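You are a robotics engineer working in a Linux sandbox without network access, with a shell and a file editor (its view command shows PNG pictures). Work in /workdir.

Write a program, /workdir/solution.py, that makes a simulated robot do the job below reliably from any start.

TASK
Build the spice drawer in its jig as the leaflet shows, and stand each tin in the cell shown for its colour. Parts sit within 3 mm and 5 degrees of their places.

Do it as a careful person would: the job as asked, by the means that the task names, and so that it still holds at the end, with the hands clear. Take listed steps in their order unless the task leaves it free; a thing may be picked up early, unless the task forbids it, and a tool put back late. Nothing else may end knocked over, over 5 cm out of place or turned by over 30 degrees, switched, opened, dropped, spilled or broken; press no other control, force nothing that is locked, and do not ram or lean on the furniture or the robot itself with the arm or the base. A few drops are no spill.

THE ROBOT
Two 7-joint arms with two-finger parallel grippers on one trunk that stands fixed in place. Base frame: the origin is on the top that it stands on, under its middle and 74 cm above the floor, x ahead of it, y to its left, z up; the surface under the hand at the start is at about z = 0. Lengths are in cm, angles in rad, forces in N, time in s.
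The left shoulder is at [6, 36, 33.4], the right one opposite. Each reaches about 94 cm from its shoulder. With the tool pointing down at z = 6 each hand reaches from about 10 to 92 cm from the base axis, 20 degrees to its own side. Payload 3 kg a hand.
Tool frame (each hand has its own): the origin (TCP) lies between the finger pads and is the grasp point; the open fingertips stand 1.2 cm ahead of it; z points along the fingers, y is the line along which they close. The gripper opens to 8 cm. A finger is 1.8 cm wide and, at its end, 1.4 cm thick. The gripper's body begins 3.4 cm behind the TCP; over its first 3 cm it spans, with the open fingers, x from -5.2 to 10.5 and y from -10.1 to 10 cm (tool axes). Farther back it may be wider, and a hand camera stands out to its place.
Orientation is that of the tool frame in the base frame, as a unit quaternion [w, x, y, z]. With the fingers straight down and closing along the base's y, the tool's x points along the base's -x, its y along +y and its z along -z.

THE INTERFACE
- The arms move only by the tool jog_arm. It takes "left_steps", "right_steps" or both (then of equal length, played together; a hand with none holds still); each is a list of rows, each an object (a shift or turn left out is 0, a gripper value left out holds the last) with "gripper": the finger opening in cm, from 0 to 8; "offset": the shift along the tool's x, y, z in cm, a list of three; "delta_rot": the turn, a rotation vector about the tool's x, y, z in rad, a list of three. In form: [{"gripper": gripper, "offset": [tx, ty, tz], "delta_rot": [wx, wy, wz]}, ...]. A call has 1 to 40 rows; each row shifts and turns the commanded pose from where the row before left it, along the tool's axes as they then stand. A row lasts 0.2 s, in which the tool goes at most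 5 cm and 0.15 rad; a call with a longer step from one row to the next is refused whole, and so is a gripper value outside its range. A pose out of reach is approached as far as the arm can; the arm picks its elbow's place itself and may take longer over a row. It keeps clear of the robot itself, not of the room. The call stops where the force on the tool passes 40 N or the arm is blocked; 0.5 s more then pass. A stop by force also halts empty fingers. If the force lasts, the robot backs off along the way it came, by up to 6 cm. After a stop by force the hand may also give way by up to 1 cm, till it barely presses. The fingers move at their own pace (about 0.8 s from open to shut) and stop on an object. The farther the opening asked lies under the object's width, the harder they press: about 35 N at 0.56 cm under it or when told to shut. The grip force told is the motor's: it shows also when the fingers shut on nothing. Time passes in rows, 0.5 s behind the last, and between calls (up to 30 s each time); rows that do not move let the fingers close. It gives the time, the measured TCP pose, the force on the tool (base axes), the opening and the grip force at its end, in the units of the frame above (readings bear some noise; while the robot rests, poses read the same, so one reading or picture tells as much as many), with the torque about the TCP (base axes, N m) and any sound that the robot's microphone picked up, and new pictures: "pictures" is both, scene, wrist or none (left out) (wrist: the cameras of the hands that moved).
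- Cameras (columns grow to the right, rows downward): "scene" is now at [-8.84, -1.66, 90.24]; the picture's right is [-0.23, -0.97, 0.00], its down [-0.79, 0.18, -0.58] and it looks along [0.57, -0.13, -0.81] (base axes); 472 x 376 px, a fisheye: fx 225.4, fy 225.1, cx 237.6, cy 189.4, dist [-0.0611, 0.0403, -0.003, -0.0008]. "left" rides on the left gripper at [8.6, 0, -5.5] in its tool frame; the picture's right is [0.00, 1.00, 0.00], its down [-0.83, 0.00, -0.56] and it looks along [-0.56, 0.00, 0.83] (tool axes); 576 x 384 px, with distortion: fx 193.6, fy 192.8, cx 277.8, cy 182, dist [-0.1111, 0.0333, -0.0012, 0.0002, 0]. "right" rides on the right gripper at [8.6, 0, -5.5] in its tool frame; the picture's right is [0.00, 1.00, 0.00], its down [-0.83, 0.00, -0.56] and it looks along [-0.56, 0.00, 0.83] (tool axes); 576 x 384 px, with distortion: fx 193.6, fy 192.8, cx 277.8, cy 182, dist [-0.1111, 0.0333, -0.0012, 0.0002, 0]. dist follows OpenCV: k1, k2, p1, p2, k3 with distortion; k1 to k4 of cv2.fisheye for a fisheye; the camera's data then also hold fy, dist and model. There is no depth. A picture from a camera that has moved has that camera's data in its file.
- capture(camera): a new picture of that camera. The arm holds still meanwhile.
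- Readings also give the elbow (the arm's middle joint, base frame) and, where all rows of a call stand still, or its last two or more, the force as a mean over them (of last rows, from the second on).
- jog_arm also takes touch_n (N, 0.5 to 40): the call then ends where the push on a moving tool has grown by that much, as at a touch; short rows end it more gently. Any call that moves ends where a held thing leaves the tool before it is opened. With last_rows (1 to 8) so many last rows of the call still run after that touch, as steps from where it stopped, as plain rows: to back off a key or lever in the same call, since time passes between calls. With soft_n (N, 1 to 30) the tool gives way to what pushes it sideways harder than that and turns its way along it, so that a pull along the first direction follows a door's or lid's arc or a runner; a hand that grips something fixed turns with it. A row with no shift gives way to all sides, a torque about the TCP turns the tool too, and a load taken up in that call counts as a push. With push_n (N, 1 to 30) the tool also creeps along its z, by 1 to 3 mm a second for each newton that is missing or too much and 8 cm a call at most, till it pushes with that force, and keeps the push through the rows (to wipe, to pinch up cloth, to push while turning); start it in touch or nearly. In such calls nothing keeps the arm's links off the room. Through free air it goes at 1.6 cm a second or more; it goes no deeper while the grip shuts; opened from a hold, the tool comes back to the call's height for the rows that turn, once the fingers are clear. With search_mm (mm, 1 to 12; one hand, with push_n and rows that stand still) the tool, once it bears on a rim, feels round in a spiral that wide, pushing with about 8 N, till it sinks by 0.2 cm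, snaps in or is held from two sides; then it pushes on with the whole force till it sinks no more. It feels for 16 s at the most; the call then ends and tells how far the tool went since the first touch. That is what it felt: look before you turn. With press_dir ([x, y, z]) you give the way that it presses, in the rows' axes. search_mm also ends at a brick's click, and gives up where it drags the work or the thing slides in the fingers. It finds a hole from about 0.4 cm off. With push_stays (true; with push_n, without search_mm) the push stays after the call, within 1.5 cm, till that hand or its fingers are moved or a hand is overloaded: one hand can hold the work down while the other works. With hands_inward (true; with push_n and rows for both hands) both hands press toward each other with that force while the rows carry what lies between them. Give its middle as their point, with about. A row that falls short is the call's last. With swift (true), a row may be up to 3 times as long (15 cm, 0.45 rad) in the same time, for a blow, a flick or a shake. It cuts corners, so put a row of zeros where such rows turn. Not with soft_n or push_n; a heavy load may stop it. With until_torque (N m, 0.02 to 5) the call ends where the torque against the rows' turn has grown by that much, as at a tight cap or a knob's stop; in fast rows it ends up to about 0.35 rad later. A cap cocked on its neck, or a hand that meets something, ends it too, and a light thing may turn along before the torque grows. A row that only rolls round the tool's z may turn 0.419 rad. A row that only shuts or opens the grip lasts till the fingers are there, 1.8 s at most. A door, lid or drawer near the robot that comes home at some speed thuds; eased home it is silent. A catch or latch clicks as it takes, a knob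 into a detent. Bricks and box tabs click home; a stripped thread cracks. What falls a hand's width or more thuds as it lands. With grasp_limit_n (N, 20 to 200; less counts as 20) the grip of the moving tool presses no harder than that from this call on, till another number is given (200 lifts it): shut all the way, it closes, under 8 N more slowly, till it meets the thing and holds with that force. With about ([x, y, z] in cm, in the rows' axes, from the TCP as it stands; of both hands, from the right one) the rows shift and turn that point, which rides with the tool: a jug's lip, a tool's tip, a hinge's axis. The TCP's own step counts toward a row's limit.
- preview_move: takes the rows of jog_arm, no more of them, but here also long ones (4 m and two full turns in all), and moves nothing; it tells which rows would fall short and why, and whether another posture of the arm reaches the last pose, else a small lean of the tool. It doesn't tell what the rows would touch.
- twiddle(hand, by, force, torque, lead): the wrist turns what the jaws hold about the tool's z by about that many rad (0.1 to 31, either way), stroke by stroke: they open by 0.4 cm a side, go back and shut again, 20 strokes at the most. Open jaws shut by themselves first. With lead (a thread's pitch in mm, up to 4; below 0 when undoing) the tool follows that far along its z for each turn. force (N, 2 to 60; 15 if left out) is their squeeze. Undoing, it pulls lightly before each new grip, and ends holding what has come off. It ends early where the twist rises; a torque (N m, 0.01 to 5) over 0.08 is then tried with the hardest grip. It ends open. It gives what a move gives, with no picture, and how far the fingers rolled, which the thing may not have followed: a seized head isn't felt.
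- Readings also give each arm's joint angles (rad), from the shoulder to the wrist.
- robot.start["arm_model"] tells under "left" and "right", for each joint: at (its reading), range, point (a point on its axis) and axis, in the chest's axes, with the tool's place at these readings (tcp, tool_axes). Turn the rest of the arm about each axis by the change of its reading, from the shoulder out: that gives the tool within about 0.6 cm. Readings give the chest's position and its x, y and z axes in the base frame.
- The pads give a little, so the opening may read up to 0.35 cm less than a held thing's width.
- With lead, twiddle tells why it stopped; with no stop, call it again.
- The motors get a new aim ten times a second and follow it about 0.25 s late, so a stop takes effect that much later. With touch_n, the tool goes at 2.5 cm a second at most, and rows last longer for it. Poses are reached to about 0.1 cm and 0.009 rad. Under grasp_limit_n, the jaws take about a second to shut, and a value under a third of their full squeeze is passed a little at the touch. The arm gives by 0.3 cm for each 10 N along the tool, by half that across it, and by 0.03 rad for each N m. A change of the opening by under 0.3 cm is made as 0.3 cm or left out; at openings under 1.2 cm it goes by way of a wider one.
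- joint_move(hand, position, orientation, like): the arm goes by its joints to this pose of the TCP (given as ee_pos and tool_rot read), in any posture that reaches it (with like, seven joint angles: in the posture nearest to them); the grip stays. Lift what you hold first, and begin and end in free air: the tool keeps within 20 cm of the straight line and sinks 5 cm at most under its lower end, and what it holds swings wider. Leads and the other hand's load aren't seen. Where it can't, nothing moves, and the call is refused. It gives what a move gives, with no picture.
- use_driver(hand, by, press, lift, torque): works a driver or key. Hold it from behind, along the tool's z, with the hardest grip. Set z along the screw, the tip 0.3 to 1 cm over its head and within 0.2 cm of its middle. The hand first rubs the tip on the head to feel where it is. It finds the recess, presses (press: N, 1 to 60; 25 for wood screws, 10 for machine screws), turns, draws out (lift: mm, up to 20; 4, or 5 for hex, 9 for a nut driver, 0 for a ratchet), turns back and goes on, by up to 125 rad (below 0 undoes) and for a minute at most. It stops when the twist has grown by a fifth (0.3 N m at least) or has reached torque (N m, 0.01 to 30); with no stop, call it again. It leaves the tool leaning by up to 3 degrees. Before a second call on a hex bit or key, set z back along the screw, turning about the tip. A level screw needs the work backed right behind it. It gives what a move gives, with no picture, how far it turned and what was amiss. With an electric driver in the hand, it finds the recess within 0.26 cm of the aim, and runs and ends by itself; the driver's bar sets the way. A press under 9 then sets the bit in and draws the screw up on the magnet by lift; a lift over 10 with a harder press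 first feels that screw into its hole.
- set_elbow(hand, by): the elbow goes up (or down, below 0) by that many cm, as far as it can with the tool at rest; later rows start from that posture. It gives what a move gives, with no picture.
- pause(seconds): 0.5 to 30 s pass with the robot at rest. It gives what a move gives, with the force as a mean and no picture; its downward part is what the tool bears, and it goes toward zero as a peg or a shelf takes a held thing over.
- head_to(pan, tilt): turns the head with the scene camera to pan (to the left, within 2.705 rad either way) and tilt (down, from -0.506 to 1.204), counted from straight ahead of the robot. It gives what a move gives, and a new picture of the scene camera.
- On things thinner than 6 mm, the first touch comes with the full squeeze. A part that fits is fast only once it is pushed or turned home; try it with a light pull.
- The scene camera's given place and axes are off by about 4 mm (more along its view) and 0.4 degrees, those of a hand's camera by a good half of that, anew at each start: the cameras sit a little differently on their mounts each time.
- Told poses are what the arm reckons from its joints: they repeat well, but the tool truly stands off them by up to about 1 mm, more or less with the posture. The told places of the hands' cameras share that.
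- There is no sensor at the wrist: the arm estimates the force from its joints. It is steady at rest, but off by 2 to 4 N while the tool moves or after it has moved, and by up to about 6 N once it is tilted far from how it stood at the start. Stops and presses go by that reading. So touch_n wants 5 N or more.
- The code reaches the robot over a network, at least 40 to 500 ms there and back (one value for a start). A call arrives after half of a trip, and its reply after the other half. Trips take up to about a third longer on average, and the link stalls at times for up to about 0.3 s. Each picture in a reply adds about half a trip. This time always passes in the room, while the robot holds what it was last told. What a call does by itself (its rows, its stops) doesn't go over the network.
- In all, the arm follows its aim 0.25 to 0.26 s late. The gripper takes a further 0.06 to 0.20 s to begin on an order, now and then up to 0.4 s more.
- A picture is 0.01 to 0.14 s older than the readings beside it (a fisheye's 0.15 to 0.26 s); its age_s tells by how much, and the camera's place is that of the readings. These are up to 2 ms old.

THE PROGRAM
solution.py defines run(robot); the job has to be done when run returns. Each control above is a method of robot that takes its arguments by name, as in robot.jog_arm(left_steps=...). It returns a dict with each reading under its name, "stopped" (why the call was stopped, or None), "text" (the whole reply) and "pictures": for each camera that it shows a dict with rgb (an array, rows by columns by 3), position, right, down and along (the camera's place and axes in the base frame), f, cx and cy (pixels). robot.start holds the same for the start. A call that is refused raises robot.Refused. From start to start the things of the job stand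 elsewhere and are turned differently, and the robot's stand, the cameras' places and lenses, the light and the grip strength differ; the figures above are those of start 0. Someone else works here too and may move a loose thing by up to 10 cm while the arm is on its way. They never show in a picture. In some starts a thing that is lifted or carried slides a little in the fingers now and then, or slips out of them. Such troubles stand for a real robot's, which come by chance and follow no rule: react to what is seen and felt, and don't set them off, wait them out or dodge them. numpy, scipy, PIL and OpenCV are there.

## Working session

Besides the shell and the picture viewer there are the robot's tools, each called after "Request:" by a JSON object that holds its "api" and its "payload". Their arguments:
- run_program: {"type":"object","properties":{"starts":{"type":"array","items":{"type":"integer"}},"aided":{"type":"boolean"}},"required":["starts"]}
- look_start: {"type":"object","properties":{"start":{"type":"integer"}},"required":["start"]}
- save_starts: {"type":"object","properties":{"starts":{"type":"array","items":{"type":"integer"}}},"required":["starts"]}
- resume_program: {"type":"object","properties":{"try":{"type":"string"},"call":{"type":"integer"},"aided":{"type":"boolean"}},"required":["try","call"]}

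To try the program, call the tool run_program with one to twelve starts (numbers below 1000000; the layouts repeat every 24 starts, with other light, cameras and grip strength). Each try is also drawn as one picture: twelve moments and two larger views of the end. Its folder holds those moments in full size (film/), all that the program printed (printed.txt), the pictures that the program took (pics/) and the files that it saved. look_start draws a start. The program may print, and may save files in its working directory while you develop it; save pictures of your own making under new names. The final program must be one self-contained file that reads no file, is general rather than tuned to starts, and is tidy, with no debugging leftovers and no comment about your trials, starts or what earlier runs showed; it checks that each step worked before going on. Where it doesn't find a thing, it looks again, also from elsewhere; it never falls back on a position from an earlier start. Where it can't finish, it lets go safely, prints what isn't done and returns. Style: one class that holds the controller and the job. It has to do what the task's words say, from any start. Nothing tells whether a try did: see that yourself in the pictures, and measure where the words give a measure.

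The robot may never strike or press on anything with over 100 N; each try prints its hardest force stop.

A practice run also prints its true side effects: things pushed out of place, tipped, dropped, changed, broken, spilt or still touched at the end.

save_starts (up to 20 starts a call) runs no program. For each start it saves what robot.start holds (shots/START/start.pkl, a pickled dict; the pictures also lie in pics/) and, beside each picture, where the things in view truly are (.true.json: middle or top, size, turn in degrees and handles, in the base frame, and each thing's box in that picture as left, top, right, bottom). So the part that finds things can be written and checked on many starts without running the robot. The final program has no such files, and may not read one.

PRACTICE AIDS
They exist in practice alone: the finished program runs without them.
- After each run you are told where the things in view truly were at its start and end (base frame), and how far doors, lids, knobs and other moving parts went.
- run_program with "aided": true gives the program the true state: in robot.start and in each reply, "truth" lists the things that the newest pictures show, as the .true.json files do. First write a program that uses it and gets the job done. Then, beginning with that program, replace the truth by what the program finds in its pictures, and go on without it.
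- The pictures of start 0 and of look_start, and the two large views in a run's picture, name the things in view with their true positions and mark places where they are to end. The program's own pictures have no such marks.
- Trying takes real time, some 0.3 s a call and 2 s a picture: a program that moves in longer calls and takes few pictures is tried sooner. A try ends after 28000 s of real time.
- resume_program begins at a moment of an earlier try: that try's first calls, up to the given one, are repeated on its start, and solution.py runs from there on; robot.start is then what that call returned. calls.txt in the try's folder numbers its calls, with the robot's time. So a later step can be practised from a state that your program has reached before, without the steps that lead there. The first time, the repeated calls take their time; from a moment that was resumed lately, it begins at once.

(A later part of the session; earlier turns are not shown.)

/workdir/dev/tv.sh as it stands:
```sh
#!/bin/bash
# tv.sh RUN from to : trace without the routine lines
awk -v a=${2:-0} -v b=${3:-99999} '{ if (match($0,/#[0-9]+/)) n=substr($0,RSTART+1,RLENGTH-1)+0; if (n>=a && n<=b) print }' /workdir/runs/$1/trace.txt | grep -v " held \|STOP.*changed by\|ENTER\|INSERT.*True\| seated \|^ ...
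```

```bash
cd /workdir && cat src/h_boards.py
```

```text
    # ------------------------------------------------------------ boards: from the rack into the drawer

    def rack(self, board, x):
        """Suppose the board to stand upright in its lane, that far along."""
        self.put(board, make_frame(pose((x, *board.racked[1:3, 3])), self.jig, make_play(RACKED), board.shape))
        board.lane, board.astray, board.balks = world(board.frame), False, 0

    def grip_pose(self, board, along, pitch=0.0):
        T = self.pose_of(board)
        return downward(carry(T, (along, 0, board.height - 0.6)), yaw_of(T), pitch)

    def sight_racked(self, board, along, pitch=0.0):
        """Hover over a board in the rack and see where it stands. Gives the pose to grip it in."""
        hand = self.left
        self.grip(hand, board.thick + 1.4)
        self.travel(hand, shifted(self.grip_pose(board, along, pitch), (0, 0, 4.5)), 14)
        view, x = self.look(hand), relative(board.frame)[0, 3]
        for reach in (1.5, 10):
            self.rack(board, x)
            self.stage([view], [board.frame])
            search([view], board.frame, grid([0], span(0.25, 0.05), [0], [0], [0], [0]), 1.0)
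            view.bodies = [make_frame(pose(), board.frame, shape=crosswise(board.shape))]
            search([view], view.bodies[0], grid(span(reach, 0.05), [0], [0], [0], [0], [0]), 1.0, board.frame, reach / 3)
            view.bodies = [board.frame]
            fit([view], [board.frame.play])
            if found_share(board.frame) > 0.45:
                return self.grip_pose(board, along, pitch)
        self.rack(board, x)
        return self.lose(board, 'is not in its lane')

    def draw_out(self, board):
        """Slide a board that stands too near the shoulder along its lane till the upright hand reaches it."""
        hand, along = self.left, min(board.half - 1.4, 6.5)
        lane = world(board.frame)[:3, 0]
        start = carry(world(board.frame), (board.grip, 0, 0))
        by = next(d for d in np.arange(0, 60, 0.5) if np.linalg.norm((start + d * lane)[:2] - hand.shoulder) > 31)
        if by < 0.6:
            return
        radius = polar(hand, self.grip_pose(board, along))[0]
        self.clasp(hand, board, self.sight_racked(board, along, -0.05 * max(32 - radius, 0)), board.thick)
        before = self.tool(hand)[:3, 3]
        slid = self.slide(hand, by * lane + (0, 0, 0.1), 0.5, touch_n=15)
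        board.frame.local = board.frame.local @ pose(((self.tool(hand)[:3, 3] - before) @ lane, 0, 0))
        self.release(hand, board.thick + 1.4, 4)
        if not slid:
            raise RuntimeError(f'the {board.name} sticks in its lane')

    def take_board(self, board):
        hand = self.left
        self.draw_out(board)
        self.clasp(hand, board, self.sight_racked(board, board.grip), board.thick)
        x, _, z = carry(inverse(self.tool(hand)), world(board.frame)[:3, 3])
        self.put(board, make_frame(pose((x, 0, z), (0, np.pi, 0)), play=make_play(HELD), shape=board.shape), hand)
        board.lane, board.astray = self.pose_of(board), True
        view = self.look(hand)
        self.sight_held(hand, [view], [])
        board.marks = top_marks(board, view)
        self.to_height(hand, 12, 1.5)

    def sight_held(self, hand, views, built):
        """Measure the thing in the hand and what is built in the same pictures."""
        held = hand.load.frame
        self.stage(views, built)
        for view in views:
            view.bodies.append(make_frame(held.local, view.tool, held.play, held.shape))
        fit(views, [frame.play for frame in [held, hand.mount] + built + [view.tool for view in views]], (5, 4, 3, 2))

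    def sits_level(self, board, view):
        """Whether the board is still level in the fingers. Notes how far it has slid down in them. On every fourth
        try the picture isn't asked, and touch alone decides."""
        if board.tries % 4 == 0:
            return True
        along, down, tilt = slip_of(board.marks, view)
        if abs(down - board.marks.slid) > 0.15:
            board.frame.local = shifted(board.frame.local, (0, 0, down - board.marks.slid))
            board.marks.slid = down
        return abs(along) < 0.22 and -0.25 < down < 0.65 and abs(tilt) < (0.035 if board.half > 10 else 0.135)

    def hosts(self, board):
        """The boards in the drawer that this one crosses."""
        return [host for host in self.boards if host.done and abs(host.seated[:3, 0] @ board.seated[:3, 0]) < 0.5]

    def slot_pose(self, board):
        """Where a board has to stand to meet the slots of those that it crosses."""
        nominal, crossings = world(self.jig) @ board.seated, []
        for host in self.hosts(board):
            point = np.array([carry(inverse(board.seated), host.seated[:3, 3])[0], 0, 3])
            moved = inverse(nominal) @ world(host.frame) @ inverse(host.seated) @ board.seated
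            crossings.append((point[0], *(carry(moved, point) - point)[:2]))
        if len(crossings) < 2:
            return nominal
        along, dx, dy = np.transpose(crossings)
        yaw, y = np.polyfit(along, dy, 1)
        return nominal @ pose((dx.mean(), y, 0), (0, 0, yaw))

    def over_slot(self, board, foot, nudge=(0, 0)):
        """The tool pose that holds the board's foot at that height, in line with its slots."""
        return self.slot_pose(board) @ pose((*nudge, foot - FLOOR)) @ inverse(relative(board.frame))

    def line_up(self, board, foot, nudge, views):
        """Bring the board's foot to that height, in line with its slots. Gives the shift that is still missing, or
        None where the board has moved in the fingers."""
        hand, ends = self.left, grid((-board.half, board.half), [0], [0])
        for tries in range(4):
            views = views + [self.look(hand)]
            if not self.sits_level(board, views[-1]):
                return None
            self.sight_held(hand, views, self.built())
            tool, goal = world(views[-1].tool), self.over_slot(board, foot, nudge)
            miss = carry(goal @ relative(board.frame), ends) - carry(tool @ relative(board.frame), ends)
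            if tries == 3 or np.all(np.abs(miss) < (0.08, 0.08, 0.25)):
                return miss.mean(0)
            above = shifted(goal, (0, 0, 0.7))
            self.jog(hand, rows_through([tool, above], 0.7) + rows_through([above, goal], 0.18))

    def enter(self, board, entry, nudge, views):
        """Line the board up over its slots and start it in them. Tells whether it went in level."""
        hand, miss = self.left, self.line_up(board, entry + 0.35, nudge, views)
        if miss is None:
            return False
        held = relative(board.frame)
        hover = shifted(self.tool(hand), miss * (0.6, 0.6, 1)) @ held
        way = [hover @ pose((x, 0, z), (0, pitch, 0)) @ inverse(held) for x, z, pitch in board.way_in]
        return self.move(hand, *way, step=0.13, touch_n=15) and self.sits_level(board, self.look(hand))

    def insert(self, board, nudge):
        """Lower the board through its slots as far as it goes freely. Tells whether it has entered them all."""
        hand, views = self.left, []
        hover = self.over_slot(board, board.entries[0][0] + 1.2, (board.entries[0][1], 0))
        if board.half > 12:
            self.travel(hand, hover @ pose((7, 0, 0)), 15)
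            views = [self.look(hand)]
            self.move(hand, hover)
        else:
            self.travel(hand, hover, 15)
        for k, (entry, shift) in enumerate(board.entries):
            if k and not self.to_height(hand, self.over_slot(board, entry + 0.35)[2, 3], 0.2, touch_n=12):
                return False
            if not self.enter(board, entry, np.add(nudge, (shift, 0)), views):
                return False
        end = self.over_slot(board, FLOOR + board.drop)[2, 3]
        self.to_height(hand, end, 0.2, touch_n=12)
        return self.tool(hand)[2, 3] < end + 0.6 or self.sits_level(board, self.look(hand))

    def press_home(self, board):
        """Press on a board with shut fingers, and feel whether its top is down where it belongs."""
        hand = self.left
        top = self.grip_pose(board, board.grip) @ pose((0, 0, -1.8))
        self.grip(hand, 0)
        if apart(self.tool(hand), top)[0] > 6 or apart(self.tool(hand), top)[1] > 0.1:
            self.travel(hand, shifted(top, (0, 0, 5)), 12)
        self.move(hand, shifted(top, (0, 0, 3)), shifted(top, (0, 0, 0.5)), step=0.4, touch_n=12)
        for force in (12, 28):
            touched = not self.to_height(hand, top[2, 3] - 0.3 - force / 20, 0.12, touch_n=force)
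            seated = touched and -0.6 < self.tool(hand)[2, 3] - top[2, 3] < 0.25
            if seated or not touched:
                break
        self.to_height(hand, 11)
        if not seated:
            self.lose(board, 'does not sit in its place')

    def seat(self, board):
        """Let go of a board that stands in its slots, and press it home."""
        held = self.holder(board)
        self.put(board, make_frame(board.seated, self.jig, make_play(SEATED), board.shape))
        if held:
            self.release(held, board.thick + 1.2, 11 - self.tool(held)[2, 3])
        self.press_home(board)
        board.done = True

    def mount_board(self, board):
        """Bring a board one step on: into its slots or, if it has gone astray, back to its lane."""
        if board.astray:
            return self.fetch_back(board)
        self.take_board(board)
        board.tries += 1
        if not self.insert(board, NUDGES[(board.tries - 1) % len(NUDGES)]):
            raise RuntimeError(f'the {board.name} does not go into its slots')
        return self.seat(board)

    # ------------------------------------------------------------ boards: back to the rack

    def pick_up(self, board):
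        """Take a board from where it has fallen or, if the hand has no room there, push it into the open."""
        hand, T, cloud = self.left, world(board.frame), self.obstacles(board, spacing=0.7)
        for grip in islice(board_grips(hand, board, T, cloud), 40):
            if self.approach(hand, board, grip.pose, grip.opening):
                self.take(hand, board, grip.pose, grip.width, grip.held)
                self.move(hand, raised(self.tool(hand), 4), step=0.4)
                return board.tried.clear()
        for first, stroke in islice(pushes(hand, board, T, cloud, carry(world(self.jig), (9, 0, 0))), 40):
            if self.approach(hand, board, first, 0):
                if all(self.move(hand, raised(first, up), step=0.4, touch_n=10) for up in (2.3, 0)):
                    self.slide(hand, stroke, 0.3, touch_n=12)
                    self.slide(hand, -0.3 * stroke / np.linalg.norm(stroke))
                self.slide(hand, (0, 0, 5), 1)
                self.lose(board, 'has been pushed aside')
        board.tried.clear()
        return self.lose(board, 'lies where no hand can take it')

    def pass_right(self, board):
        """Give the board's end to the right hand, which turns it upright."""
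        left, right, held = self.left, self.right, relative(board.frame)
        roll = min((np.pi / 2, -np.pi / 2, np.pi), key=lambda roll: (
            HANDOVER @ pose(turn=(0, 0, roll)) @ inverse(held @ end_hold(board)))[2, 2])
        grip = HANDOVER @ pose(turn=(0, 0, roll))
        self.travel(left, grip @ inverse(held @ end_hold(board)), 27)
        self.grip(right, 6)
        self.travel(right, HANDOVER @ pose((0, 0, -7)), 27)
        right.rolled = True
        self.move(right, self.tool(right) @ pose(turn=(0, 0, roll / 2)), grip @ pose((0, 0, -7)))
        self.clasp(right, board, grip, board.thick, grip @ pose((0, 0, -4)))
        self.put(board, make_frame(inverse(end_hold(board)), shape=board.shape), right)
        self.release(left, self.width(left) + 2, 7)
        self.unroll(right)

    def unroll(self, hand):
        """Turn a hand back about its fingers, after it was turned to take a board's end."""
        if hand.rolled:
            tool = self.tool(hand)
            roll = wrap(turn_of(inverse(HANDOVER) @ tool)[2] - 0.8) + 0.8
            self.move(hand, *[tool @ pose(turn=(0, 0, -roll * part)) for part in (0.5, 1)])
            hand.rolled = False

    def pass_left(self, board):
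        """See how the right hand holds the board, and take it over by its top."""
        left, right = self.left, self.right
        self.grip(left, board.thick + 3)
        hover = shifted(self.grip_pose(board, min(board.grip, 0)), (0, 0, 5))
        views = [self.look_from(left, hover @ pose((0, y, z)), 27) for y, z in ((9, -2), (0, 0))]
        end = make_frame(self.pose_of(board) @ pose(end_hold(board)[:3, 3]), play=make_play((0.3, 0.2, 0.3, 0.02, 0.03, 0.01)))
        body = make_frame(pose(-end_hold(board)[:3, 3]), end, shape=board.shape)
        self.stage(views, [body])
        search(views, body, grid(span(0.6, 0.2), span(0.3, 0.15), span(0.9, 0.15), [0], span(0.2, 0.01) - 0.1, [0]), 1.3, end)
        fit(views, [end.play])
        board.frame.local = inverse(self.tool(right)) @ world(body)
        local = downward((min(board.grip, 0), 0, board.height - 0.6))
        self.take(left, board, world(body) @ local, board.thick, inverse(local))
        self.grip(right, 6)
        self.move(right, self.tool(right) @ pose((0, 0, -7)), step=2)

    def put_back(self, board):
        """Stand the held board in its lane again, which levels it."""
        hand, lane = self.left, board.lane
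        self.make_room_for(hand)
        if self.tool(hand)[2, 3] < 14:
            self.to_height(hand, 14, 0.4)
        for along in (0, 3, 6):
            goal = lane @ pose((along, 0, 0)) @ inverse(relative(board.frame))
            if way := self.way_to(hand, shifted(goal, (0, 0, 6.5)), then=[goal]):
                break
        self.follow(hand, way)

        def lower(aside):
            over = shifted(goal, aside * lane[:3, 1])
            self.move(hand, shifted(over, (0, 0, self.tool(hand)[2, 3] - over[2, 3] + 0.6)), step=0.3)
            self.move(hand, shifted(over, (0, 0, -1)), step=0.2, touch_n=10)
            return self.tool(hand)[2, 3] - over[2, 3]

        heights = {}
        for aside in (0, 0.15, -0.15, 0.3, -0.3):
            heights[aside] = lower(aside)
            if heights[aside] < max(0.5, max(heights.values()) - 0.8):
                break
            self.to_height(hand, goal[2, 3] + heights[aside] + 1.2, 0.4)
        else:
            if lower(min(heights, key=heights.get)) > max(heights.values()) - 0.8:
                raise RuntimeError(f'the {board.name} does not go into its lane')
        self.rack(board, (inverse(world(self.jig)) @ self.pose_of(board))[0, 3])
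        self.release(hand, board.thick + 1.2)

    def fetch_back(self, board):
        """Bring a board back to its lane, unless it has fallen right into its slots. If that keeps failing, put it
        down to take it anew."""
        board.balks = board.balks + 1 if self.holder(board) else 0
        if board.balks > 3:
            return self.let_go(self.holder(board))
        if not self.holder(board):
            offs = [inverse(world(self.jig) @ board.seated) @ world(board.frame) @ twin for twin in board.twins]
            if any(np.abs(off[:3, 3]).max() < 0.6 and np.linalg.norm(turn_of(off)) < 0.2 for off in offs):
                return self.seat(board)
            self.pick_up(board)
        if self.left.load and relative(board.frame)[2, 2] > -0.75:
            self.pass_right(board)
        if self.right.load:
            self.pass_left(board)
        self.put_back(board)
        for host in self.hosts(board):
            self.press_home(host)
```

```bash
cd /workdir && cat src/i_tins.py src/f_arms.py
```

```text
    # ------------------------------------------------------------ tins

    def cell_of(self, tin):
        return carry(world(self.jig), (*tin.cell, FLOOR))

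    def rests(self, hand, hold, spot, cloud, most):
        """The poses in which the hand has room to set a tin down on that spot."""
        room = TIGHT if spot[2] > FLOOR / 2 else ROOMY
        return grips_about(hand, pose(spot), hold.rest, cloud, hold.width + room.slack, room.gap, most)

    def tin_grips(self, tin, T, *spared):
        """The hands, holds, grips and openings that have room at a tin as T; first those that do in its cell too."""
        cloud = self.obstacles(tin, *spared, spacing=0.7)
        first = TIGHT if T[2, 3] > FLOOR / 2 else ROOMY
        plans = [(most, first, CAP_HOLDS, True) for most in (0.35, 0.6) if stands(T)]
        plans += [(most, room, holds, False) for most, kinds in product((0.6, 1.15), ((PASS_HOLDS, CAP_HOLDS), (LAY_HOLDS,)))
                  for room, holds in product((ROOMY, TIGHT), kinds)]
        for most, room, holds, direct in plans:
            for hold, hand in product(holds, sorted(self.hands[::-1], key=lambda hand: hand.parked)):
                if not direct or next(self.rests(hand, hold, self.cell_of(tin), cloud, most), None) is not None:
                    opening = min(hold.width + room.slack, 8)
                    for grip in islice(grips_about(hand, T, hold.local, cloud, opening, room.gap, most), 6):
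                        yield hand, hold, grip, opening

    def go_to_tin(self, tin):
        """Bring a hand over the tin. Gives hand and grip, or None."""
        for hand, tin.hold, grip, opening in self.tin_grips(tin, world(tin.frame)):
            if self.approach(hand, tin, grip, opening):
                return hand, grip
        return tin.tried.clear()

    def drag_tin(self, tin):
        """Press on a lying tin and draw it to where a hand can take it, or at least into the open, if that can be."""
        T, cloud = world(tin.frame), self.obstacles(tin, spacing=0.7)
        for stroke, _ in sorted(strokes(T, cloud), key=lambda entry: not any(self.tin_grips(tin, entry[1]))):
            top = carry(T, (0, 0, 2.4)) + (0, 0, TIN_RADIUS - 0.2) - 0.1 * stroke
            for hand, first in islice(pokes(self.hands[::-1], top, stroke, cloud), 6):
                if self.approach(hand, tin, first, 0):
                    self.move(hand, raised(first, 1.5), step=0.5, touch_n=10)
                    if not self.to_height(hand, first[2, 3] - 0.6, 0.1, touch_n=8):
                        self.slide(hand, (0, 0, -0.2))
                        self.slide(hand, stroke, 0.3, touch_n=15)
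                    self.slide(hand, (0, 0, 5), 1)
                    self.lose(tin, 'has been drawn aside')

    def free_tin(self, tin):
        """Make room at a tin that no hand can take: move the loose tin that is most in the way, or draw it aside."""
        T = world(tin.frame)
        gaps = [(apart(world(t.frame), T)[0], t) for t in self.tins if t is not tin and t.frame and not t.done]
        near = [(len(list(islice(self.tin_grips(tin, T, t), 8))), -gap, t) for gap, t in gaps if gap < 16]
        gain, _, blocker = max(near, key=lambda entry: entry[:2], default=(0, 0, None))
        if not gain and abs(T[2, 2]) < 0.3:
            self.drag_tin(tin)
        if not blocker:
            self.lose(tin, 'is where no hand can take it')
        self.move_tin(blocker, aside=True)

    def free_spots(self, tin):
        """Places on the table beside the jig from which an upright hand can take the tin on to its cell with ease."""
        def effort(hand, spot):
            return strain(hand, from_polar(hand, *polar(hand, pose(spot))[:2], 7))

        spots = carry(world(self.jig), grid(np.arange(-6, 30, 2), np.arange(-46, -23, 2), [0]))
        gaps = cKDTree(self.obstacles()[:, :2]).query(spots[:, :2])[0]
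        hands = [hand for hand in self.hands if effort(hand, self.cell_of(tin)) < 0.7]
        efforts = np.array([min([1] + [effort(hand, spot) for hand in hands]) for spot in spots])
        return [spots[k] for k in np.argsort(20 * efforts - gaps.clip(0, 12)) if gaps[k] > 4.5 and efforts[k] < 0.4]

    def lies_handy(self, T, cloud):
        """Whether a tin that lies as T can be taken with ease in a hold by which it gets upright."""
        return any(True for hand, hold in product(self.hands, PASS_HOLDS + CAP_HOLDS)
                   for _ in grips_about(hand, T, hold.local, cloud, hold.width + ROOMY.slack, 0.7, 0.3))

    def sight_tin(self, hand, tin, reach, built=()):
        """See exactly where a tin is that is thought to be under the hand. Gives how far off that was."""
        view, T = self.look(hand), world(tin.frame)
        place = make_frame(pose(T[:3, 3]), play=make_play((0.3, 0.3, 0.05, 0, 0, 0)))
        tin.frame, outline = make_frame(shifted(T, -T[:3, 3]), place, shape=TIN), NEAR_TIN if stands(T) else FALLEN_TIN
        self.stage([view], [tin.frame], outline)
        search([view], view.bodies[0], grid(span(reach, 0.1), span(reach, 0.1), [0], [0], [0], [0]), 1.0, place)
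        self.stage([view], [tin.frame, *built], outline)
        fit([view], [frame.play for frame in (place, *built)], (3, 2))
        self.stage([view], [tin.frame], outline)
        if edge_merit([view]) < (0.15 if built else 0.3):
            tin.frame = make_frame(T, shape=TIN)
            self.lose(tin, 'is not where it was')
        if stands(T):
            note_colours(view, tin)
        return (world(tin.frame) - T)[:3, 3] * (1, 1, 0)

    def aim(self, hand, tin, grip):
        """Correct a grip by how the tin shows under the hand. A tin that lies on the table is followed while it rolls."""
        T = world(tin.frame)
        if stands(T):
            return shifted(grip, self.sight_tin(hand, tin, 1.6))
        if (T @ middle_of(tin))[2, 3] > TIN_RADIUS + 0.4:
            return grip
        for _ in range(6):
            rolled = self.sight_tin(hand, tin, 2.2)
            grip = shifted(grip, rolled)
            if np.linalg.norm(rolled) < 0.2:
                return grip
            self.move(hand, raised(grip, 5), step=0.3, touch_n=10)
        return self.lose(tin, 'keeps rolling')

    def pass_tin(self, giver, tin):
        """Turn up the cap of a tin that is held by its body, and take it over by that with the other hand."""
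        taker, hold, side = self.other(giver), CAP_HOLDS[0], giver.side
        upright, tipped = downward((42, 19 * side, 22), -1.7 * side), downward((38, -2 * side, 21), -1.7 * side, 1.05)
        self.travel(giver, upright)
        self.follow(giver, [tipped])
        grip = self.pose_of(tin) @ pose(turn=(0, 0, np.pi)) @ hold.local
        self.grip(taker, hold.width + 2.5)
        self.travel(taker, grip @ pose((0, 0, -5)), 30)
        self.take(taker, tin, grip, hold.width, inverse(hold.local), grip @ pose((0, 0, -2.3)))
        tin.hold = hold
        self.grip(giver, 8)
        self.move(giver, tipped @ pose((0, 0, -9)), upright, step=3)
        return taker

    def carry_tin(self, hand, tin, spots):
        """Carry the held tin over the first of these spots at which its hold will do. Gives that spot."""
        def rests(spot, choosy):
            poses = self.rests(hand, tin.hold, spot, cloud, 0.4 if choosy and spot[2] < FLOOR / 2 else 0.9)
            return islice((T for T in poses if tin.hold.stands or not choosy or self.lies_handy(T @ tin.frame.local, cloud)), 3)

        self.make_room_for(hand)
        cloud = self.obstacles(spacing=0.7)
        for spot, rest in islice(((s, T) for choosy in (True, False) for s in spots for T in rests(s, choosy)), 24):
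            if way := self.way_to(hand, shifted(rest, (0, 0, 6.5)), 16.5, 6, [rest]):
                self.follow(hand, way)
                return spot
        raise RuntimeError(f'the {tin.name} cannot be carried anywhere')

    def set_tin(self, hand, tin, spot):
        """Set the held tin down on the spot beneath it: its cell, or one on the table."""
        level, in_cell = self.tool(hand), spot[2] > FLOOR / 2
        if in_cell:
            view = self.look(hand)
            self.stage([view], self.built())
            view.screens.append(make_frame(tin.frame.local, view.tool, shape=TIN))
            fit([view], [frame.play for frame in self.built()])
            spot = self.cell_of(tin)
        goal = shifted(level, spot - (level @ tin.frame.local @ tin.hold.local @ inverse(tin.hold.rest))[:3, 3])
        self.move(hand, shifted(goal, (0, 0, 6)), step=0.25)
        if self.move(hand, shifted(goal, (0, 0, 1.2)), step=0.5, touch_n=10):
            self.move(hand, shifted(goal, (0, 0, -0.9)), step=0.2, touch_n=7)
        if self.tool(hand)[2, 3] > goal[2, 3] + 1.5:
            self.move(hand, level, step=1)
            raise RuntimeError(f'the {tin.name} does not come down on its place')
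        self.put(tin, make_frame(pose(spot) if tin.hold.stands else self.pose_of(tin), shape=TIN))
        tin.tried.clear()
        self.release(hand, tin.hold.width + (TIGHT if in_cell else ROOMY).slack)
        if not tin.hold.stands:
            self.lose(tin, 'lies on the table and may have rolled')

    def centre_tin(self, hand, tin):
        """See that the tin under the hand stands in the middle of its cell, and shift it there if not."""
        for limit in (0.14, 0.16, 0.19, 0.22, 0.25):
            self.sight_tin(hand, tin, 0.5, self.built())
            foot = world(tin.frame)[:3, 3]
            miss = (self.cell_of(tin) - foot) * (1, 1, 0)
            tin.done = np.linalg.norm(miss) < limit
            if tin.done:
                return tin.tried.clear()
            grip = pose(foot, (0, 0, yaw_of(self.tool(hand)))) @ tin.hold.local
            self.take(hand, tin, grip, tin.hold.width, inverse(tin.hold.local))
            self.move(hand, *[shifted(self.tool(hand), miss * part + (0, 0, up)) for part, up in
                              ((0, 0.4), (1, 0.6), (1, -0.2))], step=0.15, touch_n=10)
            self.put(tin, make_frame(pose(self.cell_of(tin)), shape=TIN))
            self.release(hand, tin.hold.width + TIGHT.slack)
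        raise RuntimeError(f'the {tin.name} does not stay in the middle of its cell')

    def move_tin(self, tin, aside=False):
        """Bring a tin one step on: into its cell or, if that can't be or isn't wanted yet, to a free spot."""
        hand, spots = self.holder(tin), self.free_spots(tin)
        if hand:
            spots = spots[tin.steps % 3 * 5:] or spots
        else:
            found, T = self.go_to_tin(tin), world(tin.frame)
            if not found:
                return self.lose(tin, 'is where no hand can take it') if aside else self.free_tin(tin)
            hand, grip = found
            if stands(T) and np.linalg.norm(T[:3, 3] - self.cell_of(tin)) < 0.8:
                return self.centre_tin(hand, tin)
            self.take(hand, tin, self.aim(hand, tin, grip), tin.hold.width, inverse(tin.hold.local))
            if not stands(T):
                self.move(hand, raised(self.tool(hand), 5), step=0.6)
            if stands(T) or tin.hold.passes:
                spots = [self.cell_of(tin)][aside:] + spots
            if tin.hold.passes:
                hand = self.pass_tin(hand, tin)
        spot = self.carry_tin(hand, tin, spots)
        self.set_tin(hand, tin, spot)
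        if spot[2] > FLOOR / 2:
            self.centre_tin(hand, tin)

    def inspect(self):
        """Look over the filled drawer. A tin that doesn't show in the middle of its cell isn't done."""
        views = self.look_around(carry(world(self.jig), (11, 0, 0)))
        frames = [make_frame(pose(self.cell_of(tin)), play=make_play((0.3, 0.3, 0, 0, 0, 0)), shape=TIN) for tin in self.tins]
        for tin, frame in zip(self.tins, frames):
            self.put(tin, frame)
        self.stage(views, frames + self.built())
        fit(views, [frame.play for frame in frames + self.built() + [view.tool for view in views]], (5, 4, 3, 2))
        for k, tin in enumerate(self.tins):
            miss = (world(tin.frame)[:3, 3] - self.cell_of(tin))[:2]
            tin.done = np.linalg.norm(miss) < 0.22 and found_share(*[view.bodies[k] for view in views]) > 0.3

    # ------------------------------------------------------------ the whole

    def attempt(self, step, *arguments):
        """Take a step. Tells whether it went well, and prints why not."""
        try:
            step(*arguments)
        except (RuntimeError, self.robot.Refused) as trouble:
            print(f'Trouble: {trouble}.')
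            return False
        return True

    def work(self):
        """Work on what is in hand or lost, else on the first thing that isn't done. Tells whether all get done."""
        things = self.boards + self.tins
        while thing := next(iter([t for t in things if self.holder(t) or not t.frame] + [t for t in things if not t.done]), None):
            thing.steps += 1
            if thing.steps > MOST_STEPS:
                return False
            self.attempt(self.unroll, self.right)
            self.attempt(self.locate if not thing.frame else self.move_tin if thing.shape is TIN else self.mount_board, thing)
        return True

    def clear_away(self, hand):
        if hand.load:
            self.let_go(hand)
        self.park(hand)

    def run(self):
        if any(self.attempt(self.survey, aside) for aside in (0, 5, -4)) and self.work():
            self.attempt(self.inspect)
            self.work()
        for hand in sorted(self.hands, key=lambda hand: hand.parked):
            self.attempt(self.clear_away, hand)
        missing = [thing.name for thing in self.boards + self.tins if not thing.done]
        print('Not done: ' + ', '.join(missing) + '.' if missing else 'The drawer is built and filled.')


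def run(robot):
    Job(robot).run()


# ---------------------------------------------------------------- arms, and ways for them

CRUISE, WRIST = 17.0, (0, 0, -20.7)
MOUNT_ERROR = (0.17, 0.17, 0.17, 0.003, 0.003, 0.003)
ARM_ERROR = (0.05, 0.05, 0.05, 0.0015, 0.0015, 0.0015)
ARM_JITTER = (0.01, 0.01, 0.01, 0.0004, 0.0004, 0.0004)


def make_hand(start, name):
    model, tool = start['arm_model'][name], pose(start[name + '_ee_pos'])
    tool[:3, :3] = Rotation.from_matrix(np.transpose(model['tool_axes'])).as_matrix()
    told = inverse(tool) @ told_pose(start['pictures'][name])
    return Record(name=name, side=1 if name == 'left' else -1, load=None, parked=False, rolled=False, trail=[],
                  told=told, mount=make_frame(told, play=make_play(MOUNT_ERROR)), posture=start[name + '_joint angles'],
                  shoulder=np.add(model['point'][0], start['chest position'])[:2])


def hand_room(opening):
    """The boxes that a hand and its wrist fill, in the tool's frame."""
    half = opening / 2
    body = [(-3.2, 3.2, -10.3, 10.3, -16, -3.4), (-5.4, 10.8, -2.2, 2.2, -11, -4), (-5.5, 5.5, -5.5, 5.5, -28, -11)]
    fingers = mirrored((-0.9, 0.9, half, half + 1.5, -1.2, 1.2), (-1.1, 1.1, half, half + 2.8, -3.4, -1.2))
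    return np.reshape(body + fingers, (-1, 3, 2))


def bounds(points):
    return np.c_[points.min(0), points.max(0)]


def surface(blocks, spacing=1.5):
    """Points all over the tops and sides of some boxes."""
    clouds = []
    for block in blocks:
        points = grid(*[np.linspace(low, high, int((high - low) / spacing) + 2) for low, high in block])
        clouds.append(points[(points == block[:, 1]).any(1) | (points[:, :2] == block[:2, 0]).any(1)])
    return np.concatenate(clouds)


def column(foot, top, radius):
    return np.concatenate([ring(radius, 0, span(3, 0.4)) + centre for centre in np.linspace(foot, top, 12)])


def gap_to(cloud, room, T):
    """The gap between a cloud of points and the boxes of a room at that pose."""
    points = carry(inverse(T), cloud).T.copy()
    outside = (np.maximum(np.maximum(box[:, :1] - points, points - box[:, 1:]), 0) for box in room)
    return np.sqrt(min((part ** 2).sum(0).min(initial=1e4) for part in outside))


def clearance(cloud, room, T):
    """The same, or the gap to the table if that is less."""
    above = T[2, 3] + (room * T[2, :3, None]).min(2).sum(1).min()
    return min(above, gap_to(cloud, room, T)) if above > 0 else above


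def polar(hand, T):
    """A tool pose about the hand's shoulder: radius, bearing, height, yaw off the bearing, pitch, roll."""
    x, y = T[:2, 3] - hand.shoulder
    bearing, middle = np.arctan2(y, x), -hand.side * np.pi / 4
    return np.array([np.hypot(x, y), bearing, T[2, 3], middle + wrap(yaw_of(T) - bearing - middle),
                     np.arctan2(-T[2, 0], -T[2, 2]), np.arcsin(T[2, 1].clip(-1, 1))])


def from_polar(hand, radius, bearing, z, yaw=0.0, pitch=0.0, roll=0.0):
    x, y = hand.shoulder + radius * np.array([np.cos(bearing), np.sin(bearing)])
    return downward((x, y, z), yaw + bearing, pitch, roll)


def strain(hand, T):
    """How awkward a pose is, by the wrist's place and twist: 0 at ease, about 1 at the arm's limits."""
    wrist, twist = carry(T, WRIST), abs(polar(hand, T)[3] * hand.side + 0.5)
    own = np.linalg.norm(wrist - (*hand.shoulder, 33.4))
    other, mast = (np.linalg.norm(wrist[:2] - place) for place in (hand.shoulder * (1, -1), 0))
    return twist / 20 + max((35 - own) / 9, (own - 70) / 9, (33 - other) / 13, (17 - mast) / 7, (3 - wrist[0]) / 6,
                            (twist - 1.7) / 1.1, 0)


def sweep(hand, stops):
    """Closely spaced poses through some polar ones."""
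    poses = []
    for a, b in zip(stops, stops[1:]):
        count = int(np.ceil(np.linalg.norm((b - a) / (4, 4 / max(a[0], b[0]), 4, 0.13, 0.13, 0.13))))
        poses += [from_polar(hand, *stop) for stop in np.linspace(a, b, count + 1)[1:]]
    return poses


def porch(hand, stop):
    """For a polar pose between the two arms' feet or near the other arm's: the one in front of the robot by which it
    is entered and left."""
    T = from_polar(hand, *stop)
    x, y, _ = T[:3, 3]
    if x < 20 and abs(y) < 30:
        return polar(hand, shifted(T, (28 - x, np.clip(y, -10, 10) - y, 0)))
    return polar(hand, shifted(T, (36 - x, 6 * hand.side, 0))) if x < 32 and y * hand.side < -16 else stop


def ways(hand, start, goal, room, cloud, height=CRUISE):
    """Ways up, around the shoulder and down again on which the room stays clear of the cloud."""
    a, b = polar(hand, start), polar(hand, goal)
    for z, radius in product((height, height + 8, 40), (None, 48, 36, 60)):
        over_a, over_b = (np.r_[p[:2], max(p[2], z), p[3:]] for p in (a, b))
        out_a, out_b = (porch(hand, p) for p in (over_a, over_b)) if apart(start, goal)[0] > 6 else (over_a, over_b)
        inner = [np.r_[radius, p[1:4], 0, 0] for p in (out_a, out_b) if radius]
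        across = sweep(hand, [over_a, out_a, *inner, out_b, over_b])
        down = sweep(hand, [over_b, b])[:-1] + [goal]
        margin = min([1.2] + [clearance(cloud, room, T) - 0.1 for T in across[:1] + across[-1:]])
        if margin > 0 and all(clearance(cloud, room, T) > gap for part, gap in ((down, 0), (across, margin)) for T in part):
            yield sweep(hand, [a, over_a]) + across + down


def rows_through(poses, step=4.5, turn=0.14):
    """The rows of jog_arm that lead from the first pose through the others, each making up for the last's rounding."""
    rows, reached = [], poses[0]
    for a, b in zip(poses, poses[1:]):
        change = inverse(a) @ b
        shift, spin = change[:3, 3], turn_of(change)
        count = int(max(np.linalg.norm(shift) / step, np.linalg.norm(spin) / turn)) + 1
        for part in np.linspace(0, 1, count + 1)[1:]:
            change = inverse(reached) @ a @ pose(part * shift, part * spin)
            rows.append({'offset': change[:3, 3].round(2).tolist(), 'delta_rot': turn_of(change).round(3).tolist()})
            reached = reached @ pose(*rows[-1].values())
    return rows


def apart(A, B):
    """How far two poses differ: in place, and in turn."""
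    return np.linalg.norm(A[:3, 3] - B[:3, 3]), np.linalg.norm(turn_of(inverse(A) @ B))
```

```bash
cd /workdir && cat dev/tb.sh; for n in 101 103 104; do echo == $n; dev/tb.sh 050_start$n | cut -c1-200 | tail -45; done
```

```text
#!/bin/bash
/workdir/dev/tv.sh $1 ${2:-0} ${3:-99999} 400 | grep "DROP\|TROUBLE\|MATCH\|PLAN\|STOP\|took\|PASSED\|PUT BACK\|GIVEUP\|Error" | sed 's/ strain.*//; s/TROUBLE the \(left side\|right side\|back\|short divider .\|rear long divider\|front long divider\)/!/; s/MATCH [a-z 1-4]* \[[^]]*\] merit/M/; s/PLAN [a-z 1-4]* \[[^]]*\] left/P/; s/ merit .*//; s/ yaw / y/; s/ tilt / t/; s/ T [a-z]* */ T/; s/ \[[-0-9.]*, [-0-9.]*\]$//; s/, / /g; s/tool in thing //' | cut -c1-105
== 101
#217 ! has slipped out of the fingers
#230 M 0.86 [37.59 29.89 4.42] y3 t0 T[37.6 29.9 4.4] y3.0 t0
#233 P [32.21 -0.19 6.42 0.24 -0.01 0.] open 2.6
 #236 took left w 1.17 [-0.01 0. 4.62 0. 314.16 0.]
 #244 PUT BACK [37.49 30.97 0.64] T[37.5 30.9 3.2] y0.0 t0
#275 ! does not go into its slots
 #282 PUT BACK [37.5 30.83 0.62] T[37.4 30.9 3.2] y0.0 t0
#332 DROP rear long [-0.33 0.32 -3.32]
#334 TROUBLE the rear long has slipped out of the fingers
#347 M 0.74 [36.17 33.79 2.19] y-21 t89 Tdi [36.2 33.9 2.1] y-7.0 t90
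#350 P [31.47 -0.08 3.16 -0.05 -0. -0.02] open 5.0
 #353 took left w 3.47 [1.16 0.92 1.8 -0. 222.14 -222.14]
 #366 PASSED right 0.59 Tdi [35.6 18.2 27.0] y-71.0 t0
 #376 took left w 0.51 [-0.03 0. 3.01 0. 314.16 0.]
 #378 PASSED left [35.76 18.19 26.97] pitch -0.2 Tdi [35.7 18.3 26.9] y-72.0 t1
 #386 PUT BACK [37.55 34.53 0.61] Tdi [37.5 34.6 2.4] y0.0 t0
#434 DROP front long [-0.43 1.17 -1.73]
#436 TROUBLE the front long has slipped out of the fingers
#449 M 0.76 [36.92 39.51 2.21] y-0 t37 Tdi [36.9 39.6 2.2] y0.0 t36
#452 P [31.02 0.07 4.04 -0.08 -0. 0.49] open 2.1
 #455 took left w 0.51 [0.03 0. 4.1 0. 314.16 0.]
 #463 PUT BACK [37.61 38.22 0.57] Tdi [37.7 38.3 2.4] y0.0 t0
#542 DROP short 2 [0.23 -1.18 -0.93]
#544 TROUBLE the short 2 has slipped out of the fingers
#557 M 0.79 [46.24 42.17 2.24] y78 t90 Td [46.3 42.3 2.1] y2.0 t90
#560 P [40.71 0.15 3.22 -0.11 0.02 -0.01] open 5.0
 #563 took left w 3.47 [0.03 0.96 1.8 -0. 222.14 -222.14]
 #576 PASSED right 0.59 Td [38.3 10.0 27.0] y-71.0 t0
 #586 took left w 0.59 [-0.04 0. 2.99 0. 314.16 0.]
 #588 PASSED left [38.29 9.96 26.98] pitch -0.5 Td [38.3 10.0 26.9] y-71.0 t1
 #596 PUT BACK [45.99 45.67 0.66] Td [45.9 45.6 2.4] y0.0 t0
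#655 TROUBLE the left hand finds no way
#667 TROUBLE the left hand finds no way
#679 TROUBLE the left hand finds no way
#691 TROUBLE the left hand finds no way
#703 TROUBLE the left hand finds no way
#715 TROUBLE the left hand finds no way
#727 TROUBLE the left hand finds no way
#739 TROUBLE the left hand finds no way
#751 TROUBLE the left hand finds no way
#763 TROUBLE the left hand finds no way
#775 TROUBLE the left hand finds no way
#787 TROUBLE the left hand finds no way
#799 TROUBLE the left hand finds no way
#799 GIVEUP short 3
== 103
 #210 took left w 5.19 [2.42 0.78 2.6 -0. 222.14 -222.14]
 #223 PASSED right 1.21 T[37.0 13.7 27.1] y-71.0 t180
 #233 took left w 1.21 [-1.01 0. 4.61 0. 314.16 0.]
 #235 PASSED left [37.22 13.65 26.98] pitch -0.1 T[37.1 13.7 27.0] y-71.0 t179
 #243 PUT BACK [37.21 52.19 0.66] T[37.1 52.2 3.2] y0.0 t180
#286 DROP back [1.08 1.06 -2.46]
#288 ! has slipped out of the fingers
#301 M 0.82 [38.22 54.31 2.39] y-136 t90 T[38.2 54.3 2.4] y-2.0 t90
#304 P [37.04 0.52 3.07 -0.55 -0. 0.] open 6.6
 #307 took left w 5.19 [-0.04 0.68 2.6 -0. 222.14 -222.14]
 #320 PASSED right 1.21 T[35.5 18.3 27.2] y-71.0 t0
 #330 took left w 1.21 [0.01 0. 4.6 0. 314.16 0.]
 #332 PASSED left [35.72 18.35 26.96] pitch 0.8 T[35.6 18.4 27.0] y-71.0 t1
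 #340 PUT BACK [37.63 55.99 0.62] T[37.6 55.9 3.2] y0.0 t0
#388 DROP rear long [-0.4 -1.07 -2.93]
#390 TROUBLE the rear long has slipped out of the fingers
#403 M 0.74 [37.47 55.67 2.13] y-1 t88 Tdi [37.4 55.7 2.1] y1.0 t90
#406 P [36.09 0.58 3.11 -0.55 -0. -0.03] open 5.0
 #409 took left w 3.47 [-1.2 1.03 1.8 -0. 222.14 -222.14]
 #422 PASSED right 0.59 Tdi [35.5 18.3 27.1] y-71.0 t0
 #432 took left w 0.55 [0.02 0. 3.01 0. 314.16 0.]
 #434 PASSED left [35.78 18.3 26.94] pitch -0.1 Tdi [35.7 18.4 27.0] y-72.0 t0
 #442 PUT BACK [37.63 59.55 0.62] Tdi [37.5 59.6 2.4] y0.0 t0
#488 TROUBLE the front long has slipped out of the fingers
#501 M 0.73 [37.63 63.23 2.46] y-0 t3 Tdi [37.5 63.4 2.4] y0.0 t0
#504 P [41.77 0.71 3.66 -0.72 -0. -0.06] open 2.0
 #507 took left w 0.55 [-0.02 0. 3.04 0. 314.16 0.]
 #515 PUT BACK [37.6 63.25 0.67] Tdi [37.5 63.4 2.4] y0.0 t0
#563 DROP short 1 [0.21 1.18 -2.48]
#565 TROUBLE the short 1 has slipped out of the fingers
#578 M 0.70 [46.47 69.4 3.17] y0 t33 Td [46.4 69.4 2.1] y0.0 t36
#581 P [51.9 0.71 5.42 -0.71 -0.6 0.17] open 3.0
#586 TROUBLE the short 1 is not between the fingers
#599 M 0.75 [46.49 69.36 2.14] y1 t37 Td [46.4 69.4 2.1] y0.0 t36
#599 TROUBLE the short 1 lies where no hand can take it
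#612 M 0.73 [46.49 69.32 2.2] y1 t38 Td [46.4 69.4 2.1] y0.0 t36
#612 TROUBLE the short 1 lies where no hand can take it
#625 M 0.73 [46.46 69.33 2.24] y-1 t38 Td [46.4 69.4 2.1] y0.0 t36
#625 TROUBLE the short 1 lies where no hand can take it
#638 M 0.66 [46.38 69.39 3.22] y2 t34 Td [46.4 69.4 2.1] y0.0 t36
#641 P [52.04 0.72 5.54 -0.72 -0.65 0.01] open 2.7
#646 TROUBLE the short 1 is not between the fingers
#659 M 0.75 [46.49 69.36 2.09] y1 t38 Td [46.4 69.4 2.1] y0.0 t36
#659 TROUBLE the short 1 lies where no hand can take it
#659 GIVEUP short 1
== 104
#75 DROP left side [-0.91 -0.32 -2.68]
#77 ! has slipped out of the fingers
#90 M 0.79 [36.21 28.57 3.18] y-0 t2 T[36.2 28.5 3.2] y0.0 t0
#93 P [31.12 -0.24 5.39 0.24 -0.3 0.03] open 2.6
 #96 took left w 1.18 [0.02 0. 4.83 -0. -284.16 -0.]
 #104 PUT BACK [37.06 28.39 0.6] T[37.0 28.5 3.2] y0.0 t0
 #142 STOP stopped in row 1 (left hand): the force on the tool passed its limit at 40 N (the readings are
#161 ! does not go into its slots
 #169 STOP stopped in row 18 (left hand): the force on the tool passed its limit at 40 N (the readings ar
 #171 PUT BACK [38.01 32.19 0.62] T[37.3 32.3 3.2] y0.0 t180
#225 DROP back [0.77 1.17 -1.52]
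#227 ! has slipped out of the fingers
#240 M 0.82 [38.45 38.89 3.94] y-0 t32 T[38.5 38.9 3.9] y0.0 t33
#243 P [32.68 0.12 5.66 -0.12 -0. -0.41] open 2.9
 #246 took left w 1.2 [-0.03 0. 4.69 0. 314.16 0.]
 #260 PUT BACK [37.58 35.89 0.61] T[37.6 35.9 3.2] y0.0 t0
#386 DROP short 1 [0.02 0.98 -0.17]
#388 TROUBLE the short 1 has slipped out of the fingers
#401 M 0.90 [40.85 47.68 3.68] y-0 t1 Td [41.0 47.8 3.6] y0.0 t0
#404 P [36.76 0.32 4.88 -0.32 -0. -0.02] open 1.3
 #407 took left w 0.57 [-0.04 0. 2.99 0. 314.16 0.]
 #415 PUT BACK [40.94 46.83 0.76] Td [41.0 46.9 2.4] y0.0 t0
#471 DROP short 2 [-0.65 -1.08 -1.56]
#473 TROUBLE the short 2 has slipped out of the fingers
#486 M 0.89 [40.39 49.72 3.64] y0 t1 Td [40.5 49.8 3.6] y0.0 t0
#489 P [37.02 0.38 4.84 -0.37 -0. 0.01] open 2.0
 #492 took left w 0.57 [-0. 0. 3.05 0. 314.16 0.]
 #500 PUT BACK [40.87 50.61 0.71] Td [41.0 50.7 2.4] y-1.0 t0
#568 DROP short 3 [0.51 -0.31 -3.39]
#570 TROUBLE the short 3 has slipped out of the fingers
#583 M 0.72 [32.47 45.92 2.15] y172 t91 Td [32.6 46.0 2.1] y-6.0 t90
#586 P [27.18 0.38 3.34 -0.47 -0.3 0.01] open 5.0
 #589 took left w 3.49 [-1.23 1.12 1.8 -31.13 -206. 206.]
#593 TROUBLE the right hand finds no way
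#598 TROUBLE the right hand finds no way
#603 TROUBLE the right hand finds no way
#608 TROUBLE the right hand finds no way
#627 M 0.75 [38.28 9.77 4.76] y-23 t90 Td [38.3 9.8 4.7] y-72.0 t90
#630 P [40.59 -0.67 5.73 -0.58 0. -0.] open 5.0
 #633 took left w 3.49 [-1.19 0.98 1.8 -0. 222.14 -222.14]
#637 TROUBLE the right hand finds no way
#642 TROUBLE the right hand finds no way
#647 TROUBLE the right hand finds no way
#652 TROUBLE the right hand finds no way
#656 GIVEUP short 3
```

```bash
cd /workdir && cat src/a_head.py | sed -n 1,60p; cat dev/chaos_c.py; cat dev/pb.py; cat dev/harvest.py
```

```text
"""Build the spice drawer in its jig and stand the tins in their cells. Lengths in cm, angles in rad."""
import re
from itertools import islice, product, takewhile
from types import SimpleNamespace as Record

import cv2
import numpy as np
from scipy.ndimage import gaussian_filter, gaussian_filter1d, maximum_filter
from scipy.optimize import linear_sum_assignment
from scipy.spatial import cKDTree
from scipy.spatial.transform import Rotation


# ---------------------------------------------------------------- poses (4 x 4 matrices)

def pose(place=(0, 0, 0), turn=(0, 0, 0)):
    T = np.eye(4)
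    T[:3, :3] = cv2.Rodrigues(np.array(turn, float))[0]
    T[:3, 3] = place
    return T


def inverse(T):
    S = np.eye(4)
    S[:3, :3] = T[:3, :3].T
    S[:3, 3] = -T[:3, :3].T @ T[:3, 3]
    return S


def carry(T, points):
    return np.asarray(points, float) @ T[:3, :3].T + T[:3, 3]


def turn_of(T):
    return Rotation.from_matrix(T[:3, :3]).as_rotvec()


def yaw_of(T):
    return float(np.arctan2(-T[0, 1], T[1, 1]))


def wrap(angle):
    return (angle + np.pi) % (2 * np.pi) - np.pi


def downward(place=(0, 0, 0), yaw=0.0, pitch=0.0, roll=0.0):
    """Tool pose with the fingers down. A positive pitch tips them away from the camera's side, a roll to the left."""
    return pose(place, (0, 0, yaw)) @ pose(turn=(roll, 0, 0)) @ pose(turn=(0, np.pi - pitch, 0))


def shifted(T, by):
    return pose(by) @ T

def script(job):
    rng = rng_of(job); plan = {job.boards[k].name for k in rng.permutation(9)[:6]}; take = job.take_board
    def take_board(board):
        take(board)
        if board.name in plan:
            plan.discard(board.name); hand = job.left; T = job.tool(hand)
            by = (rng.normal(0, 0.7), rng.choice([-1, 1]) * rng.uniform(0.25, 1.2), -rng.uniform(0, 3.5))
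            job.move(hand, shifted(T, by) @ pose(turn=(rng.normal(0, 0.04), rng.normal(0, 0.06), rng.normal(0, 0.02))), step=1)
            hand.load = None; job.grip(hand, 3.5); hand.load = board
            print('#%d DROP' % job.robot.n, board.name, np.array(by)); job.to_height(hand, 13); job.grip(hand, 0)
    job.take_board = take_board
    if any(job.attempt(job.survey, a) for a in (0, 5, -4)): bulk_work(job, job.boards)
    for hand in sorted(job.hands, key=lambda hand: hand.parked): job.attempt(job.clear_away, hand)
def bulk_work(self, things):
    failed = []
    while thing := next(iter([t for t in things if self.holder(t) or not t.frame] + [t for t in things if not t.done]), None):
        thing.steps += 1
        if thing.steps > 13:
            print('#%d GIVEUP' % self.robot.n, thing.name); failed.append(thing.name); break
        self.attempt(self.unroll, self.right)
        self.attempt(self.locate if not thing.frame else self.move_tin if thing.shape is TIN else self.mount_board, thing)
    TROUBLES[:] = ['%d troubles' % len(TROUBLES)] + ['GIVEUP ' + f for f in failed]
import sys; A=sys.argv; sys.argv=['x']; __name__='x'
exec(open('/workdir/dev/hm.py').read())
for n in A[1:]:
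    job,views,b,point,T=harvested(f'/workdir/tmp/h/{n}.pkl')
    if b.lane is None: b.lane=world(job.jig)@b.racked
    P,m=job.match_around(b,point); print(n,b.name,'m %.2f'%m,(P@middle_of(b))[:3,3],'t%.0f'%np.degrees(np.arccos(P[2,2])))
    job.put(b,make_frame(P,shape=b.shape)); cloud=job.obstacles(b,spacing=0.7); t0=time.process_time()
    G=list(islice(board_grips(job.left,b,P,cloud),5)); print(' grips',len(G),[(g.pose[:3,3].round(1),round(g.opening,1)) for g in G[:2]],'%.1fs'%(time.process_time()-t0))
    for f,s in islice(pushes(job.left,b,P,cloud,carry(world(job.jig),(9,0,0))),0,40,10): print(' push',f[:3,3].round(1),polar(job.left,f)[3:].round(2),s.round(1),'%.1fs'%(time.process_time()-t0))
"""harvest.py RUN... : replay with the run's own solution.py; pickle state, views and truth at each match_around"""
import sys, pickle, cv2, contextlib, io, numpy as np
class Done(BaseException): pass
for run_ in sys.argv[1:]:
    G = {'__name__': 'sol'}; exec(compile(open(f'/workdir/runs/{run_}/solution.py').read(), 'solution.py', 'exec'), G)
    class Tape:
        class Refused(Exception): pass
        def __init__(s): s.start, s.log = pickle.load(open(f'/workdir/runs/{run_}/log.pkl', 'rb')); s.k = 0
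        def __getattr__(s, name):
            def call(**kw):
                if s.k >= len(s.log): raise Done()
                n, _, r = s.log[s.k]
                if n != name: print(run_, 'DIVERGED at', s.k + 1, n, name, file=sys.stderr); raise Done()
                s.k += 1
                if isinstance(r, str): raise s.Refused(r)
                for p in r.get('pictures', {}).values():
                    if p['rgb'].ndim < 3: p['rgb'] = cv2.imdecode(p['rgb'], 1)
                return r
            return call
    look = G['Job'].look_around
    def look_around(job, point):
        views = look(job, point); f = sys._getframe(1); thing = f.f_locals.get('thing')
        state = {k: v for k, v in vars(job).items() if k != 'robot' and not callable(v)}
        keep = [v.rgb for v in views]
        for v in views: v.rgb = v.rgb.astype(np.uint8)
        truths = [r['truth'] for _, _, r in job.robot.log[-14:] if isinstance(r, dict) and 'truth' in r]
        pickle.dump((state, views, thing and thing.name, point, truths), open(f'/workdir/tmp/h/{run_}_{job.robot.n}.pkl', 'wb'))
        for v, k in zip(views, keep): v.rgb = k
        return views
    G['Job'].look_around = look_around
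    with contextlib.redirect_stdout(io.StringIO()):
        try: G['run'](G['Spy'](Tape()))
        except Done: pass
```

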